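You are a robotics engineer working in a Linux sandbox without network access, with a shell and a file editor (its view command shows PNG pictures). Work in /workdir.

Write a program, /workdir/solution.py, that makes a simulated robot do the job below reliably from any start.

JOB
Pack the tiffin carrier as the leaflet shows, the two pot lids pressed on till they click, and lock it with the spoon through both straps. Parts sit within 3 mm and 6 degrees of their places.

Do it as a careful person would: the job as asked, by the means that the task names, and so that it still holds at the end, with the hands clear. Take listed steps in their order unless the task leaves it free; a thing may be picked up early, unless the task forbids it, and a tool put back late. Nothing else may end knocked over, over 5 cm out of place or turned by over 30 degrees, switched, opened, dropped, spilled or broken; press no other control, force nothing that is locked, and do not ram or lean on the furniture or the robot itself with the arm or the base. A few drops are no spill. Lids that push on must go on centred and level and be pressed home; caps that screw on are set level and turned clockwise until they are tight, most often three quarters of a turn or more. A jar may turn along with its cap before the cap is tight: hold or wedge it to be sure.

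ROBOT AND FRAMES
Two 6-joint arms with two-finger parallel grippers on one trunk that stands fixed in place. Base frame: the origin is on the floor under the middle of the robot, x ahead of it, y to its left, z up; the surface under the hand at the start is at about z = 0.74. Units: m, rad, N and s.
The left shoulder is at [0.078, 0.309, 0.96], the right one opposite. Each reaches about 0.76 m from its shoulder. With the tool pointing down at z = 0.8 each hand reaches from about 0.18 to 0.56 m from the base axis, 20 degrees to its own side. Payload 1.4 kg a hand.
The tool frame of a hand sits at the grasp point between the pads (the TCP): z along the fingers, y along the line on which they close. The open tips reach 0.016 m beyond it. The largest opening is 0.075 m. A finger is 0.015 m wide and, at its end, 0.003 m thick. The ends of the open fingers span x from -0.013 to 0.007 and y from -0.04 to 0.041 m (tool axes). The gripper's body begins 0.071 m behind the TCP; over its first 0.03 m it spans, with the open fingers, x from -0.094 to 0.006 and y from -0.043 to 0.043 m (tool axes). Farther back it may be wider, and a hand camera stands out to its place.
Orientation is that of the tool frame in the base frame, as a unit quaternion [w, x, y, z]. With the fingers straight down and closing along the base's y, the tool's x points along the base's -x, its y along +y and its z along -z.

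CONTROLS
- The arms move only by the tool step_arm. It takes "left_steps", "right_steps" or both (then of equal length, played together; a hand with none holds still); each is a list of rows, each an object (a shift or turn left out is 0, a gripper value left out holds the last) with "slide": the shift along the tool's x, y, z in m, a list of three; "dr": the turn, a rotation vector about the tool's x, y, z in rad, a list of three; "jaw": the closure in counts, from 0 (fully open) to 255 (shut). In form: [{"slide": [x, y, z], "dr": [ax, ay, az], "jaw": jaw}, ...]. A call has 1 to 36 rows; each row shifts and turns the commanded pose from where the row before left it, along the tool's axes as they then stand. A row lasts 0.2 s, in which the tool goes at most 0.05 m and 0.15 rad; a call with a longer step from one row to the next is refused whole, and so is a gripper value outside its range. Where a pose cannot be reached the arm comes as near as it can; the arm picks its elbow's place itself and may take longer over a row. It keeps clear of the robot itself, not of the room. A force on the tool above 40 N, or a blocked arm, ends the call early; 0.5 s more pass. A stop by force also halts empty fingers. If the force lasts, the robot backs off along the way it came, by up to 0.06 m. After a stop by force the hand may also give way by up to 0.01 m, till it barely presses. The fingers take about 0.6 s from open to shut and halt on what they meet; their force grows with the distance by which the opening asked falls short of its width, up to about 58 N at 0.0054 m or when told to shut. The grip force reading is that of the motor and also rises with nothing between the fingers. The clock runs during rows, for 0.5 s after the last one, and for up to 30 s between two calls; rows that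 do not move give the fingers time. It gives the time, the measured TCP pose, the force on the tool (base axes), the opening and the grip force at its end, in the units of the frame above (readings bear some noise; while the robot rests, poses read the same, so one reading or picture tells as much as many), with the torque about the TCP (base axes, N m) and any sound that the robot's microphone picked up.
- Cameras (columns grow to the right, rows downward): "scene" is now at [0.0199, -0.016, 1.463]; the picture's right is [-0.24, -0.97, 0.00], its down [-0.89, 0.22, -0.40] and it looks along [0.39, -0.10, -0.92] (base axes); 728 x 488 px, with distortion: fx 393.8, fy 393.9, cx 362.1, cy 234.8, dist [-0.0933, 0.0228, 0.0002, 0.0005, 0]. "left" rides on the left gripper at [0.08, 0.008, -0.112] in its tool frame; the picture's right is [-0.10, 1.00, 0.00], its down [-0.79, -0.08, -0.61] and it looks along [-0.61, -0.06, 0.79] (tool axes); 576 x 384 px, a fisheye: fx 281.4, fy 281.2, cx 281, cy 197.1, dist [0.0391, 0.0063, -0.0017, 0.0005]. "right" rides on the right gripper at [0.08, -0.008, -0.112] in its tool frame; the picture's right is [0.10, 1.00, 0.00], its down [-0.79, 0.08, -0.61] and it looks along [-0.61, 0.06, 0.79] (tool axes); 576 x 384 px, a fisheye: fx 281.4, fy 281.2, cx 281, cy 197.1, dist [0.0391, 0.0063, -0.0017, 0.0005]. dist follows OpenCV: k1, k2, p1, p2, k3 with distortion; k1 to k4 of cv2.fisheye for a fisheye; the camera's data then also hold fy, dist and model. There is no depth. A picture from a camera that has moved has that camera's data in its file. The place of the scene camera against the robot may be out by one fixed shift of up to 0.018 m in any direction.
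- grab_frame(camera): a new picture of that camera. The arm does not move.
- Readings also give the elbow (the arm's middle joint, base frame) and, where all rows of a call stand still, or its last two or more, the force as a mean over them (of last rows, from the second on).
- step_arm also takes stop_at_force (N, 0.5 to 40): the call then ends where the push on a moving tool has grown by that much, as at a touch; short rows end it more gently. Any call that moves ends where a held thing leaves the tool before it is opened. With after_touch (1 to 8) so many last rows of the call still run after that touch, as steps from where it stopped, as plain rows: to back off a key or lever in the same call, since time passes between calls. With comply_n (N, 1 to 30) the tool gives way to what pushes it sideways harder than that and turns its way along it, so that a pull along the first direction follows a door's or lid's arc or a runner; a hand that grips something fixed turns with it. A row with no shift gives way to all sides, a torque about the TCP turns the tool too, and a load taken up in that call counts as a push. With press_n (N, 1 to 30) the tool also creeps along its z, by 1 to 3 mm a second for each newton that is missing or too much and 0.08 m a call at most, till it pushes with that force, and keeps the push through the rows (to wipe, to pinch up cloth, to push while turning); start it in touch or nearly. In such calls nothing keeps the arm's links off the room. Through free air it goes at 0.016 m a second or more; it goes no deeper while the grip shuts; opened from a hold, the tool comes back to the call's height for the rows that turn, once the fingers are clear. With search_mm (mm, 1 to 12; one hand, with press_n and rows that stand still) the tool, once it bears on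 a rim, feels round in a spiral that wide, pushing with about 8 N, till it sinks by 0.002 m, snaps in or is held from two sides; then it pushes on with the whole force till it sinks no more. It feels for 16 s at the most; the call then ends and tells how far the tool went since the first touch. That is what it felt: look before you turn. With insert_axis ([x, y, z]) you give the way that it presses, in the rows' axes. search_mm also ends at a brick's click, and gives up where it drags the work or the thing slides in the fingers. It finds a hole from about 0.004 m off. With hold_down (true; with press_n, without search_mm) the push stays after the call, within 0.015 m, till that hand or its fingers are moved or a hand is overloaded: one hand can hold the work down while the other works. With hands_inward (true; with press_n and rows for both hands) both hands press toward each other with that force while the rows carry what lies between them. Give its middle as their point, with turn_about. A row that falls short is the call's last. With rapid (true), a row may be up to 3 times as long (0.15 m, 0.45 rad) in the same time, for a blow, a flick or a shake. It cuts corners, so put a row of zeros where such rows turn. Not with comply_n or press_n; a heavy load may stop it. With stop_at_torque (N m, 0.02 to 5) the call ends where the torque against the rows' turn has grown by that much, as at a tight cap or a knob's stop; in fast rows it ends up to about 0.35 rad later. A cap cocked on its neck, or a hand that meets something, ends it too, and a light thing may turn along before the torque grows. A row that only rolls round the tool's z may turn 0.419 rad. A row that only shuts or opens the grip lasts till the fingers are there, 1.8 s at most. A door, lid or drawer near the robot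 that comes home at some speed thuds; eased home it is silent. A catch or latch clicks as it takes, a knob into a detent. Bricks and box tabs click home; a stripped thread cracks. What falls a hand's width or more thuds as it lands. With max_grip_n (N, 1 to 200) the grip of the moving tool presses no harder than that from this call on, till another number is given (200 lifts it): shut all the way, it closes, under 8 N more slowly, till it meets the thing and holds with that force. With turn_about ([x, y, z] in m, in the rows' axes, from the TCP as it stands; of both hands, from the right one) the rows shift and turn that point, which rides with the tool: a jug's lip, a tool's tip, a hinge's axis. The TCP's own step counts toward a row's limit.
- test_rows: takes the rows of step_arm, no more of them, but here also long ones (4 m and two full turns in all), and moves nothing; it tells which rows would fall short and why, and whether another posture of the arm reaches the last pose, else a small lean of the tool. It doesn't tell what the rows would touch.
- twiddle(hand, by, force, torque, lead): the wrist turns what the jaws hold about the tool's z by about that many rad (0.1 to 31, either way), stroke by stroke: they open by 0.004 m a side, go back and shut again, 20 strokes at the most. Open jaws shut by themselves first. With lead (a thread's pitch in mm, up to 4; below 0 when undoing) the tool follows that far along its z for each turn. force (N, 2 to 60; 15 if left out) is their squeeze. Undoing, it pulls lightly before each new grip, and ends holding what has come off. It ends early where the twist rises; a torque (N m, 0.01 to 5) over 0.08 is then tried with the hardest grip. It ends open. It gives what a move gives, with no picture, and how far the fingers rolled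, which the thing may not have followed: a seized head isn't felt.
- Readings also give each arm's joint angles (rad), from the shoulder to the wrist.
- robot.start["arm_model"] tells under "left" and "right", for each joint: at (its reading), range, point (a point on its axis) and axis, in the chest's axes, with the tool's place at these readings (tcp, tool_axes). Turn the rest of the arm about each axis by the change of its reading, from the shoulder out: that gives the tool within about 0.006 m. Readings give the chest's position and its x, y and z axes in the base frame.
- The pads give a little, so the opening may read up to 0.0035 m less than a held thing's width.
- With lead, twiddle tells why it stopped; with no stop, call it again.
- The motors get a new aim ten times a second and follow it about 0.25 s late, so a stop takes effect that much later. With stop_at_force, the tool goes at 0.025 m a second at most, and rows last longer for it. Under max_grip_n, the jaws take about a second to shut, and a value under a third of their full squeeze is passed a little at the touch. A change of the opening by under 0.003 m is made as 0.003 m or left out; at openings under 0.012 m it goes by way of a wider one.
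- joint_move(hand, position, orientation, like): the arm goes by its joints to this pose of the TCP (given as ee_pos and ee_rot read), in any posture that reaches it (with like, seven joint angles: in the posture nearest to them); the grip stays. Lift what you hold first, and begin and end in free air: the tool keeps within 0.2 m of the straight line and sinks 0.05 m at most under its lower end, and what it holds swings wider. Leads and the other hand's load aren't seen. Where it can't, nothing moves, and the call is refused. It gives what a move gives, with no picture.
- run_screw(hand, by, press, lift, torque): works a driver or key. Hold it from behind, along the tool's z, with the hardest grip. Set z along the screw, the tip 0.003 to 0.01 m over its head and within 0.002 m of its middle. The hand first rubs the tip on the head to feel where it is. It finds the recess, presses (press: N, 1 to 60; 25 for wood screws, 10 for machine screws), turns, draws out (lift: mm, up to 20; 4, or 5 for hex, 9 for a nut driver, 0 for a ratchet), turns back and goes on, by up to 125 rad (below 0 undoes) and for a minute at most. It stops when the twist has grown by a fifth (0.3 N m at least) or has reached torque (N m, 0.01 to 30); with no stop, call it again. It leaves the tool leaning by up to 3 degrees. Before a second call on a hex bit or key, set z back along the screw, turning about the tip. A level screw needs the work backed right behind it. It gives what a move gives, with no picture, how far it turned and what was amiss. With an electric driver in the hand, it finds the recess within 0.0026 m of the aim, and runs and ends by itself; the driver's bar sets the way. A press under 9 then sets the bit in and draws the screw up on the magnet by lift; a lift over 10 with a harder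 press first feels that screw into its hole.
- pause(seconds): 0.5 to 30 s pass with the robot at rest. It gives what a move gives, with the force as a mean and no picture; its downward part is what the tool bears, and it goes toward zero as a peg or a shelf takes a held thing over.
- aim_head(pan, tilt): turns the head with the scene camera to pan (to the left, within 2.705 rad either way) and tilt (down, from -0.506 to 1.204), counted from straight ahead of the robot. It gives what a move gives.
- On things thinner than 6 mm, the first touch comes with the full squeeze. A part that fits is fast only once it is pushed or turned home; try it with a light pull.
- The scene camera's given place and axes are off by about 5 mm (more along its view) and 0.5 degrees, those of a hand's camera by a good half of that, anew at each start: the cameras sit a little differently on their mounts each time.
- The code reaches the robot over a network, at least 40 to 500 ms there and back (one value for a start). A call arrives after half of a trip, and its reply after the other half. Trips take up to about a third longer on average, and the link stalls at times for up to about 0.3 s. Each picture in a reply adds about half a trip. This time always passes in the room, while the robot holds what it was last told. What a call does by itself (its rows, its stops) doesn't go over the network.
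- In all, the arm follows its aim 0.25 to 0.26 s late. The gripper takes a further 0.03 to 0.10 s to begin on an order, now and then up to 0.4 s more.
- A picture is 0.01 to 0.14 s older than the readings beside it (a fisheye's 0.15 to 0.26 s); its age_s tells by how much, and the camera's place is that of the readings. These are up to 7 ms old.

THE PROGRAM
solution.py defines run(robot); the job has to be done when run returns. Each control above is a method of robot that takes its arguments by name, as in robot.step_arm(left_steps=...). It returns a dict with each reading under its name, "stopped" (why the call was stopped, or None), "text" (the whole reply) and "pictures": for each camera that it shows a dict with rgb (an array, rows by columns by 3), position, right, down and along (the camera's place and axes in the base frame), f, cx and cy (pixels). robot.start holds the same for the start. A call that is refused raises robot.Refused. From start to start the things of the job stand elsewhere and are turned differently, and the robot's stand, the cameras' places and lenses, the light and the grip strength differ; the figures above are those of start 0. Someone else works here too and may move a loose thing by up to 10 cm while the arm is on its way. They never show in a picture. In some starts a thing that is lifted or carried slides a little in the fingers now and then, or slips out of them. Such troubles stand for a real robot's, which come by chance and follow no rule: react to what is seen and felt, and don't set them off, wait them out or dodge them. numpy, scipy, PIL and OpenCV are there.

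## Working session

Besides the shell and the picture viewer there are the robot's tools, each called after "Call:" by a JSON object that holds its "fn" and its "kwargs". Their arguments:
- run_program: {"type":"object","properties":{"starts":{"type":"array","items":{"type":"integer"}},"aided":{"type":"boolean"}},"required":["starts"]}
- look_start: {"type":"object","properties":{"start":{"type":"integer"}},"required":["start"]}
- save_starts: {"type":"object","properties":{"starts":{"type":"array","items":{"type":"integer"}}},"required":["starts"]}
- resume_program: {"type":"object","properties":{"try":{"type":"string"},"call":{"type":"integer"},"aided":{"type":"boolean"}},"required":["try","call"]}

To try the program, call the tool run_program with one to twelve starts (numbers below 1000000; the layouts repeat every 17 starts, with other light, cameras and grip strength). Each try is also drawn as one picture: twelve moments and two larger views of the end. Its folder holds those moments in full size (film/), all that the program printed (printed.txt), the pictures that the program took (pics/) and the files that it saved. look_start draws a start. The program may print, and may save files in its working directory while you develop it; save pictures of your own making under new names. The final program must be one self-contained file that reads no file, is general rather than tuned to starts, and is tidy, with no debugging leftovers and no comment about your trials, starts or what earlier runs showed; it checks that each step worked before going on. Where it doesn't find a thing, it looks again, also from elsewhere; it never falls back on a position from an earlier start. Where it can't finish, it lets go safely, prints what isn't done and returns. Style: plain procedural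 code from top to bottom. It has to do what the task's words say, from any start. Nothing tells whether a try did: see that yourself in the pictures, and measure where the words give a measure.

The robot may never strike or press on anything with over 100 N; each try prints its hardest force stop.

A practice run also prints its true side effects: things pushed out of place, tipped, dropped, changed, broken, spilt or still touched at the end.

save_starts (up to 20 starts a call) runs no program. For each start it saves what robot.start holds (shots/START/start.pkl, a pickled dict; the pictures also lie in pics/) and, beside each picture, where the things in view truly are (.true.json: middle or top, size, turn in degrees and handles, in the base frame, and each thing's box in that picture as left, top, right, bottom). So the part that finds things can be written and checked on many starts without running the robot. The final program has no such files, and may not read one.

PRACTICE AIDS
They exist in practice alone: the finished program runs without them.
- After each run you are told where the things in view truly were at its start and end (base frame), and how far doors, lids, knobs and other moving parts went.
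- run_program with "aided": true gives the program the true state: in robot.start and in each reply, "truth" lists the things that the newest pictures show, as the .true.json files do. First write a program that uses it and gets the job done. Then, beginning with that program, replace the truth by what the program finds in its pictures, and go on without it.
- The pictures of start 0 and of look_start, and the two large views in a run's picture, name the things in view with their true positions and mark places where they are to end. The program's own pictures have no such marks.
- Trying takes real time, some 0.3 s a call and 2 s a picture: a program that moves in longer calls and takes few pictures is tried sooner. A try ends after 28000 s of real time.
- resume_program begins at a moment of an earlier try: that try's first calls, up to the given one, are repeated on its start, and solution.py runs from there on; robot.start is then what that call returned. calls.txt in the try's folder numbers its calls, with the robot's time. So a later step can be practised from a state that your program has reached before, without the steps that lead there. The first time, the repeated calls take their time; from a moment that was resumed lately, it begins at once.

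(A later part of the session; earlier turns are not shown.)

```bash
cd /workdir; ls; ls src tools runs; wc -l src/*.py; cat solution.py
```

```text
__pycache__
build.sh
core.py
devrun.py
lib0.py
pics
plan6.py
rec.py
resume.json
runs
shots
solution.py
src
start0
tools
view
runs:
002_start1
003_start12
004_start12
005_start12
005_start29
006_start12
009_start12
010_start12
011_start0
011_start15
012_start12
012_start15
013_start12
013_start15
014_start19
014_start21
014_start23
014_start27
014_start28
014_start32
015_start23
015_start32
016_start23
017_start32
018_start32
019_start32

src:
p1_math.py
p2_models.py
p3_filter.py
p4_plan.py
p5_move.py
p6_find.py
p7_work.py

tools:
__pycache__
b1.py
b2.py
c1.py
c2.py
c3.py
c4.py
cal0.py
cal1.py
cal12.py
cal2.py
cal3.py
d1.py
d2.py
dev.py
ed.py
exp_move1.py
exp_servo.py
f1.py
f2.py
f3.py
f4.py
f5.py
f6.py
f7.py
f8.py
fake.py
fing.py
kin.py
lf.py
lf2.py
m1.py
m2.py
m3.py
m4.py
m5.py
mont.py
ov.py
rect.py
rect2.py
rect3.py
replay.py
s1.py
s2.py
s3.py
s4.py
s5.py
servo0.py
sol_dev.py
sol_truth.py
stack.py
t1.py
t2.py
t3.py
t4.py
t5.py
t6.py
tab.py
tab2.py
tr.sh
vis0.py
z1.py
  180 src/p1_math.py
  243 src/p2_models.py
  489 src/p3_filter.py
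  244 src/p4_plan.py
  183 src/p5_move.py
  223 src/p6_find.py
  395 src/p7_work.py
 1957 total
import sys
sys.path.insert(0,'/workdir')
from devrun import *
def run(robot):
    out=sys.stdout; sys.stdout=open('trace.txt','w',buffering=1)
    try:
        if robot.start['t']>0.5:
            resume=json.load(open('/workdir/resume.json')); run_,call=resume['run'],resume['call']
            load(f'/workdir/runs/{run_}/ck_{call}.pkl'); robot=hook(robot,first=call)
        else:
            robot=hook(robot); begin_belief(); begin_arms(robot); survey(robot)
        pack(robot)
        for h in SIDE: park(robot,h)
        C.look(robot,'scene')
    except Exception: traceback.print_exc(file=sys.stdout)
    sys.stdout.close(); sys.stdout=out
    L=open('trace.txt').read().split('\n')
    print('\n'.join([l[:150] for l in L if l.startswith('Mishap') or 'REENTER' in l or 'SLIP' in l][:12]+[l[:150] for l in L if l.startswith('=====')][-1:]+[l[:200] for l in L[-2:]]))
```

```bash
cd /workdir; cat src/p1_math.py src/p2_models.py
```

```text
"""Pack a tiffin carrier with two soft arms.

The leaflet's order: frame, rice tier, inner lid, curry tier, inner lid, chapati tier, inner lid,
empty tier, two pots, their lids, top lid, handle, spoon.

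One Kalman filter holds the pose of every part and the errors of the arms and cameras; each picture
updates it by fitting the parts' outlines. Grasps and paths are searched against a model of the
hands. Poses are 4x4 matrices in metres; the shapes of parts and hands are given in millimetres.
"""
import itertools

import cv2
import numpy as np
from scipy.ndimage import binary_erosion
from scipy.sparse.csgraph import dijkstra
from scipy.spatial import ConvexHull
from scipy.spatial.distance import cdist
from scipy.spatial.transform import Rotation

MM = 0.001
DEG = np.pi / 180
TABLE = 0.74
HANDS = ('left', 'right')
SIDE = {'left': 1, 'right': -1}
OTHER = {'left': 'right', 'right': 'left'}
rng = np.random.default_rng(0)


class Trouble(Exception):
    """A step that did not work out."""


# ---------------------------------------------------------------- poses

def shift(x=0.0, y=0.0, z=0.0):
    x, y, z = np.broadcast_arrays(x, y, z)
    T = np.zeros(x.shape + (4, 4)) + np.eye(4)
    T[..., 0, 3], T[..., 1, 3], T[..., 2, 3] = x, y, z
    return T


def turn(axis, angle):
    i, j = {'x': (1, 2), 'y': (2, 0), 'z': (0, 1)}[axis]
    T = np.zeros(np.shape(angle) + (4, 4)) + np.eye(4)
    T[..., i, i] = T[..., j, j] = np.cos(angle)
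    T[..., j, i] = np.sin(angle)
    T[..., i, j] = -np.sin(angle)
    return T


def inverse(T):
    out = np.zeros_like(T)
    out[..., :3, :3] = np.swapaxes(T[..., :3, :3], -1, -2)
    out[..., :3, 3] = -(out[..., :3, :3] @ T[..., :3, 3:])[..., 0]
    out[..., 3, 3] = 1
    return out


def apply(T, points):
    return points @ np.swapaxes(T[..., :3, :3], -1, -2) + T[..., None, :3, 3]


def to_pose(six):
    T = shift(*six[:3])
    T[:3, :3] = cv2.Rodrigues(np.array(six[3:], float))[0]
    return T


def to_six(T):
    return np.concatenate([T[..., :3, 3], Rotation.from_matrix(T[..., :3, :3]).as_rotvec()], -1)


def adjoint(T):
    """Carries a small motion (shift, turn) from the axes of T to the axes that T is given in."""
    A = np.zeros((6, 6))
    A[:3, :3] = A[3:, 3:] = T[:3, :3]
    A[:3, 3:] = np.cross(T[:3, 3], T[:3, :3].T).T
    return A


def heading(T):
    return np.arctan2(T[..., 1, 0], T[..., 0, 0])


def tilt(T):
    return np.arccos(np.clip(T[..., 2, 2], -1, 1))


def upright(T):
    return shift(*T[:3, 3]) @ turn('z', heading(T))


def wrap(angle, period=2 * np.pi):
    return (angle + period / 2) % period - period / 2


def unit(v):
    return v / (np.linalg.norm(v, axis=-1, keepdims=True) + 1e-12)


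def grid(*axes):
    return [g.ravel() for g in np.meshgrid(*axes, indexing='ij')]


# ---------------------------------------------------------------- the arms' geometry

DOWN = np.diag([-1.0, 1.0, -1.0, 1.0])
SHOULDER = {hand: shift(0.06, 0.3 * side, 0.96) for hand, side in SIDE.items()}
UPPER, FORE, CRANK, WRIST = 0.264, np.hypot(0.245, 0.06), np.arctan2(0.06, 0.245), 0.074
TOOL = shift(-0.044, 0, -0.1663) @ DOWN
PINCH = shift(z=0.009)
MOUNT = {'left': to_pose([0.08, 0.008, -0.112, -0.4967, -0.5478, 1.6014]),
         'right': to_pose([0.08, -0.008, -0.112, -0.5337, -0.4841, 1.4151])}
LOWEST = np.array([-2.0, -1.2, CRANK + 0.1, -1.535, 0.035, -2.059])
HIGHEST = np.array([2.0, 2.05, 3.05, 1.535, 3.106, 2.059])
LINK_MASSES = [(1, 1.3, (0, 0, 0.132)), (2, 1.0, (0.13, 0, 0.05)), (3, 0.45, (0, 0, -0.05)),
               (4, 0.35, (0, 0, -0.03)), (5, 0.75, (-0.02, 0, -0.08))]


def links(hand, q):
    """The frames of the six joints and of the tool, for one or many sets of joint angles."""
    side, square = SIDE[hand], np.pi / 2
    q = np.moveaxis(q, -1, 0)
    steps = [SHOULDER[hand] @ turn('z', -side * q[0]),
             shift(0.02) @ turn('y', q[1]),
             shift(z=UPPER) @ turn('y', q[2] - square),
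             shift(0.245, 0, 0.06) @ turn('y', q[3] - square),
             shift(z=-WRIST) @ turn('x', side * (q[4] - square)),
             turn('z', side * q[5]), TOOL]
    return list(itertools.accumulate(steps, np.matmul))


def joint_twists(hand, frames):
    """The motion (shift at the origin, turn) that each joint gives the tool, one row a joint."""
    signs = np.array([-SIDE[hand], 1, 1, 1, SIDE[hand], SIDE[hand]])[:, None]
    axes = signs * np.stack([F[..., :3, i] for F, i in zip(frames, (2, 1, 1, 1, 0, 2))], -2)
    points = np.stack([F[..., :3, 3] for F in frames[:6]], -2)
    return np.concatenate([np.cross(points, axes), axes], -1)


def torques(twists, point, force):
    wrench = np.concatenate([np.broadcast_to(force, point.shape), np.cross(point, force)], -1)
    return (twists @ wrench[..., None])[..., 0]


def own_weight(frames, twists):
    total = 0
    for link, mass, middle in LINK_MASSES:
        point = apply(frames[link], np.array([middle]))[..., 0, :]
        total = total + torques(twists, point, (0, 0, -9.81 * mass)) * (np.arange(6) <= link)
    return total


def joints_for(hand, T):
    """Joint angles that give the tool's pose; out of reach, the elbow is left straight."""
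    side = SIDE[hand]
    wrist = inverse(SHOULDER[hand]) @ T @ inverse(TOOL)
    swing = np.arctan2(wrist[..., 1, 3], wrist[..., 0, 3])
    local = turn('z', -swing) @ wrist
    along = -local[..., :3, 2]
    aside = np.arcsin(np.clip(along[..., 1], -1, 1))
    pitch = np.arctan2(along[..., 0], along[..., 2]) % (2 * np.pi)
    out = local[..., 0, 3] - 0.02 - WRIST * np.sin(pitch)
    up = local[..., 2, 3] - WRIST * np.cos(pitch)
    bend = np.arccos(np.clip((out ** 2 + up ** 2 - UPPER ** 2 - FORE ** 2) / (2 * UPPER * FORE), -1, 1))
    lift = np.arctan2(out, up) - np.arctan2(FORE * np.sin(bend), UPPER + FORE * np.cos(bend))
    roll = heading(turn('x', -aside) @ turn('y', np.pi - pitch) @ local)
    return np.stack([-side * swing, lift, bend + CRANK, pitch - lift - bend - CRANK,
                     np.pi / 2 + side * aside, side * roll], -1)


def joint_room(q):
    return np.minimum(q - LOWEST, HIGHEST - q).min(-1)


def pointing(yaw, lean):
    """The tool leaning from straight down toward the heading yaw, its closing line level."""
    return turn('z', yaw) @ turn('y', -lean) @ DOWN


# ---------------------------------------------------------------- shapes
# An outline is a list of edge samples, one row each: place, tangent, normal of the face that it
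# bounds, the way out of that face, the colour (r, g, b) by which the face exceeds what lies beyond
# it (zeros: unknown), whether it shows only as a silhouette, whether it has to be there, and the
# pixels by which blur moves it outward.

STEEL, DARK, ANY = (1, 0, 0), (-0.45, -0.55, -0.7), (0, 0, 0)
RED, GREEN = (1.4, -1.0, -0.2), (-0.4, 1.7, -1.1)
STEEL_HUE = (0.4, 0.19)
UP = np.array([0.0, 0.0, 1.0])


def edge(place, tangent, face, outward, colour, silhouette=False, needed=True, blur=0.0):
    columns = [np.broadcast_to(c, place.shape) for c in (place * MM, tangent, face, outward, colour)]
    return np.hstack(columns + [np.tile([silhouette, needed, blur], (len(place), 1))])


def spokes(count):
    angle = (np.arange(count) + 0.5) * 2 * np.pi / count
    return np.c_[np.cos(angle), np.sin(angle), 0 * angle]


def circle_edge(radius, z, colour, y=0, hole=False, **flags):
    out = spokes(int(np.clip(2 * radius, 20, 80)))
    return edge(out * radius + (0, y, z), np.cross(UP, out), UP, -out if hole else out, colour, **flags)


def foot_edge(radius, z, colour, **flags):
    out = spokes(int(np.clip(2 * radius, 20, 80)))
    return edge(out * radius + (0, 0, z), np.cross(UP, out), out, -UP, colour, **flags)


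def flank_edges(radius, heights, colour, **flags):
    """The two sides of an upright cylinder, wherever it is seen from."""
    out = np.repeat(spokes(36), len(heights), 0)
    place = out * radius + np.tile(heights, 36)[:, None] * UP
    before, after = apply(turn('z', -5 * DEG), out), apply(turn('z', 5 * DEG), out)
    return np.vstack([edge(place, UP, a, b, colour, True, **flags) for a, b in ((before, after), (after, before))])


def line_edge(start, end, count, face, outward, colour, **flags):
    start, end = np.array(start, float), np.array(end, float)
    place = start + (np.arange(count)[:, None] + 0.5) / count * (end - start)
    return edge(place, unit(end - start), face, unit(np.array(outward, float)), colour, **flags)


def polygon_edges(corners, z, colour, gap, **flags):
    """A level face: corners counter-clockwise for its outline, clockwise for a hole in it."""
    parts = []
    for a, b in zip(corners, corners[1:]):
        count = max(1, round(np.hypot(b[0] - a[0], b[1] - a[1]) / gap))
        parts.append(line_edge((*a, z), (*b, z), count, UP, (b[1] - a[1], a[0] - b[0], 0), colour, **flags))
    return np.vstack(parts)


def plate_edges(top, thickness):
    """The silhouette of a plate with the given top face, before a background of any brightness."""
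    top = top.copy()
    top[:, 12:16] = 0, 0, 0, 1
    foot = moved(top, shift(z=-thickness * MM))
    foot[:, 6:9], foot[:, 9:12] = top[:, 9:12], -UP
    return np.vstack([top, foot])


def moved(edges, T):
    out = edges.copy()
    out[:, :3] = apply(T, edges[:, :3])
    out[:, 3:12] = (edges[:, 3:12].reshape(-1, 3) @ T[:3, :3].T).reshape(-1, 9)
    return out


def both_ends(edges):
    return np.vstack([edges, moved(edges, turn('z', np.pi))])


def both_sides(edges):
    return np.vstack([edges, moved(edges, np.diag([1.0, -1.0, 1.0, 1.0]))])


def ring_points(radius, heights, gap=9):
    out = spokes(max(8, int(2 * np.pi * radius / gap)))
    return np.vstack([out * radius + (0, 0, z) for z in heights]) * MM


def block_points(xs, ys, zs):
    return np.column_stack(grid(xs, ys, zs)) * MM


def disc_points(radii, z):
    return np.vstack([ring_points(radius, (z,), 6) for radius in radii])


def tier_shape(hue, empty=False):
    lug = polygon_edges([(57.5, 9.85), (65.9, 9.85), (65.9, 12.3), (57.5, 12.3)], 48, STEEL, 1.7, needed=False, blur=0.5)
    return dict(edges=[circle_edge(55.75, 50.7, STEEL, blur=0.73), both_ends(both_sides(lug)),
                       foot_edge(56.1, 5, ANY, needed=False)],
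                walls=[(55, 2, 50)], discs=[(55, 3 if empty else 30)], radius=67, height=51,
                points=[ring_points(56, (51, 28), 7), block_points((-65, 65), (-11, 11), (47,))], girth=60,
                hold=(0, 55.2, 42), around=range(-60, 61, 12), facings=(0, 180), thickness=2, spare=9,
                mass=0.15 if empty else 0.3, period=np.pi, patch=disc_points((8, 16, 24, 32), 30), hue=hue)


def frame_shape():
    strap = []
    for x, face in ((62, (1, 0, 0)), (59, (-1, 0, 0))):
        side = line_edge((x, 8, 15), (x, 8, 218), 24, face, (0, 1, 0), ANY, silhouette=True, needed=False)
        flat = line_edge((x, 8, 15), (x, 8, 218), 24, (0, 1, 0), face, ANY, silhouette=True, needed=False)
        bevel = line_edge((x, 8, 220), (x, 2.5, 228), 3, face, (0, 0.82, 0.57), ANY, silhouette=True, needed=False)
        strap += [both_ends(both_sides(part)) for part in (side, flat, bevel)]
    heights = np.r_[np.arange(12, 222, 11), 225]
    return dict(edges=[circle_edge(61.8, 3.3, STEEL, blur=0.23)] + strap, discs=[(56, 8)], radius=62, height=228,
                boxes=[((59.3, -7.5, 3), (61.7, 7.5, 221)), ((-61.7, -7.5, 3), (-59.3, 7.5, 221))],
                points=[ring_points(60, (6,)), block_points((-60.5, 60.5), (-8, 8), heights)],
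                girth=62, hold=(60.5, 0, 185), facings=(90, -90), thickness=3, spare=9, mass=0.25, period=np.pi,
                patch=disc_points((20, 40), 3))


def inner_lid_shape():
    return dict(edges=[circle_edge(52.2, 2.4, STEEL, blur=-0.15), circle_edge(8.9, 13.1, DARK, silhouette=True, blur=-0.35),
                       flank_edges(8.9, (5, 8.5, 12), DARK, blur=-0.15), foot_edge(9.1, 2, DARK, blur=-0.1)],
                walls=[(7.3, 2, 14.5)], discs=[(51, 1.5), (7.3, 14.5)], radius=52, height=15,
                points=[ring_points(50, (2,), 20), ring_points(8, (14,))],
                girth=52, hold=(0, 0, 12), thickness=18, spare=8, mass=0.04, patch=disc_points((30, 42), 2))


def top_lid_shape():
    return dict(edges=[circle_edge(56.1, 8.7, STEEL, blur=0.1), circle_edge(19.2, 20.3, ANY, needed=False),
                       flank_edges(19.2, (13, 17), ANY, needed=False)],
                walls=[(18.8, 9, 20.5)], discs=[(56, 8), (18.8, 20.5)], radius=57, height=21,
                points=[ring_points(56, (9,), 15), ring_points(19.5, (21,))],
                girth=57, hold=(0, 0, 18.5), thickness=38, spare=7, mass=0.08, patch=disc_points((35, 45), 9))


def cup_shape(radius, height, edges, hue, hold, mass):
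    return dict(edges=edges, walls=[(radius - 0.7, 0.5, height - 0.5)], discs=[(radius - 0.7, height - 0.5)],
                radius=radius, height=height, points=[ring_points(radius, (height,), 7), block_points([0], [0], [height])],
                girth=radius, hold=(0, 0, hold), thickness=2 * radius, spare=5, mass=mass, grip=32,
                patch=disc_points((6, 12), height), hue=hue)


def pot_shape(colour, hue):
    """The glossy wall mirrors what is around it; only the rim has the pot's colour for sure."""
    rim = circle_edge(20.3, 26, colour)
    edges = [circle_edge(20.3, 26, colour, silhouette=True), foot_edge(20.3, 26, colour, needed=False),
             flank_edges(19.95, range(4, 25, 4), colour, needed=False)]
    return dict(cup_shape(20.3, 26, edges, hue, 22, 0.035), aloft=np.vstack([rim, moved(rim, turn('z', np.pi / 40))]))


def pot_lid_shape(colour, hue):
    edges = [circle_edge(22.6, 11, colour, silhouette=True), flank_edges(22.7, (2, 5.5, 9), colour, needed=False),
             foot_edge(22.6, 0, colour, needed=False), foot_edge(22.7, 10.8, colour, needed=False)]
    return cup_shape(22.8, 11, edges, hue, 10, 0.006)


def handle_shape():
    lying = shift(z=41 * MM) @ turn('y', np.pi / 2)
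    plate = polygon_edges([(0, -15), (69, -15), (69, 15), (0, 15)], 3.4, STEEL, 5, blur=0.1)
    slot = polygon_edges([(57.7, -9), (57.7, 9), (63.2, 9), (63.2, -9), (57.7, -9)], 3.3, STEEL, 5, needed=False)
    bar = [moved(flank_edges(7.5, np.linspace(-30, 30, 9), DARK, needed=False), lying),
           both_ends(moved(circle_edge(7.5, 35, DARK, silhouette=True, needed=False), lying))]
    return dict(edges=[both_ends(plate), both_ends(slot), *bar],
                aloft=np.vstack([both_ends(plate_edges(plate, 3.2)), both_ends(slot * (np.arange(18) != 12)), *bar]),
                boxes=[((-68, -14, 0.5), (68, 14, 2.3)), ((-34, -6, 35), (34, 6, 47))], radius=71, height=49,
                points=[block_points(np.linspace(-69, 69, 11), (-15, 15), (3,)),
                        block_points(np.linspace(-35, 35, 7), (-5, 5), (47,))],
                girth=18, hold=(0, 0, 39), rolls=range(-24, 25, 12), thickness=15, spare=8, mass=0.08, period=np.pi, sure=0.68,
                patch=block_points((-52, -48, -44, 44, 48, 52), (-10, -5, 0, 5, 10), (3,)))


def spoon_shape():
    angle = np.linspace(-160, 160, 25) * DEG
    bowl = list(zip(71.5 + 21 * np.cos(angle), 14 * np.sin(angle)))
    shaft = [(50, 4), (-85, 4), (-92.5, 2), (-92.5, -2), (-85, -4), (50, -4)]
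    bowl, shaft = polygon_edges(bowl, 6, STEEL, 5, blur=0.1), polygon_edges(shaft, 6, STEEL, 4, blur=0.3)
    return dict(edges=[bowl, shaft], aloft=np.vstack([bowl * (np.arange(18) != 12), plate_edges(shaft, 2.5)]),
                boxes=[((-90, -3, 4), (55, 3, 5.3)), ((57, -9, 3), (86, 9, 5.3))], radius=93, height=6,
                points=[block_points(np.linspace(-92, 92, 15), (0,), (6,)), block_points((71,), (-14, 14), (6,))],
                girth=14, hold=(71.5, 0, 2), facings=(0, 180), rolls=range(-16, 17, 8), thickness=28, spare=7, mass=0.025, period=2 * np.pi,
                raised=13, nose=-90, sure=0.8, patch=block_points(range(60, 85, 4), (-6, -3, 0, 3, 6), (6,)))


def finger_edges(hand):
    """The outline of the open fingers, as the hand's own camera sees it."""
    outer_path = [(7, 11), (7, -11), (7, -16), (7, -34), (7, -51), (7, -54), (7, -60)]
    inner_path = [(-9, 12), (-14, 7), (-20, 0), (-34, -15), (-48, -26)]
    parts = []
    for side, (outer, inner, tip) in zip((SIDE[hand], -SIDE[hand]), FINGER_OUTLINE):
        for path, ys, outward in ((outer_path, outer, side), (inner_path, inner, -side)):
            corners = [np.array((x, side * y, z)) for (x, z), y in zip(path, ys)]
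            parts += [line_edge(a, b, int(abs(a[2] - b[2]) / 3), (1, 0, 0), (0, outward, 0), DARK)
                      for a, b in zip(corners, corners[1:])]
        parts.append(line_edge((5, side * 39, tip), (5, side * 37.5, tip), 2, (1, 0, 0), UP, DARK))
    return np.vstack(parts)


FINGER_OUTLINE = [((40.4, 44.2, 45.7, 53.4, 60.2, 60.3, 60.4), (37.9, 38.0, 38.0, 39.0, 40.4), 16.3),
                  ((40.3, 44.2, 45.8, 53.4, 60.5, 62.0, 62.2), (38.1, 38.1, 38.2, 39.3, 41.1), 16.3)]
TIERS = ('rice tier', 'curry tier', 'chapati tier', 'empty tier')
INNER_LIDS = ('inner lid 1', 'inner lid 2', 'inner lid 3')
SHAPES = {'frame': frame_shape(), 'top lid': top_lid_shape(), 'handle': handle_shape(), 'spoon': spoon_shape(),
          'red pot': pot_shape(RED, (1.42, 0.38)), 'green pot': pot_shape(GREEN, (0.71, 0.84)),
          'red lid': pot_lid_shape(RED, (1.52, 0.23)), 'green lid': pot_lid_shape(GREEN, (0.35, 0.72)),
          'rice tier': tier_shape((0.58, 0.3)), 'curry tier': tier_shape((1.9, 1.33)),
          'chapati tier': tier_shape((1.1, 0.66)), 'empty tier': tier_shape(STEEL_HUE, empty=True),
          **{name: inner_lid_shape() for name in INNER_LIDS}}
SHAPES = {name: dict(shape, edges=np.vstack(shape['edges']), points=np.vstack(shape['points']))
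          for name, shape in SHAPES.items()}


def convex(corners):
    """A convex piece: its bounding planes, and points along its edges."""
    corners = np.array(corners, float)
    planes = np.unique(ConvexHull(corners).equations.round(6), axis=0)
    between = np.array([a + (b - a) * f for a, b in itertools.combinations(corners, 2) for f in (0.33, 0.67)])
    return dict(planes=planes, corners=corners, outline=np.vstack([corners, between]))


def finger_pieces(side):
    sections = [(16, -6, 2.5), (-12, -31, 7), (-30, -53, 15), (-45, -92, 22), (-68, -96, 27)]
    return [convex([(x * MM, side * y * MM, z * MM) for z, back, thick in pair for x in (back, 7) for y in (0, thick)])
            for pair in zip(sections, sections[1:])]


FINGERS = {side: finger_pieces(side) for side in (1, -1)}
PALM = convex(block_points((-96, 7), (-43, 43), (-84, -60)))


def hand_pieces(width):
    """The convex pieces of a gripper, each with its shift along the closing line."""
    return [(PALM, 0.0)] + [(piece, side * width / 2) for side in FINGERS for piece in FINGERS[side]]


def arm_rods(hand, frames):
    """The rest of an arm as rods with round ends: their starts, their ends and their radii."""
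    eye = 8 * SIDE[hand]
    rods = [(1, (0, 0, 0), (0, 0, 264), 45), (2, (0, 0, 0), (40, 0, 55), 45), (2, (40, 0, 55), (245, 0, 60), 38),
            (3, (0, 0, 0), (62, 0, -74), 36), (3, (45, 0, -74), (68, 0, -74), 41),
            (6, (-44, 0, -90), (-44, 0, -180), 30), (6, (-82, 0, -88), (-60, 0, -88), 19),
            (6, (-15, 0, -118), (80, eye, -118), 5), (6, (87, eye, -118), (88, eye, -118), 18)]
    ends = np.stack([apply(frames[link], np.array([a, b]) * MM) for link, a, b, _ in rods], -3)
    return ends[..., 0, :], ends[..., 1, :], np.array([rod[3] for rod in rods]) * MM
```

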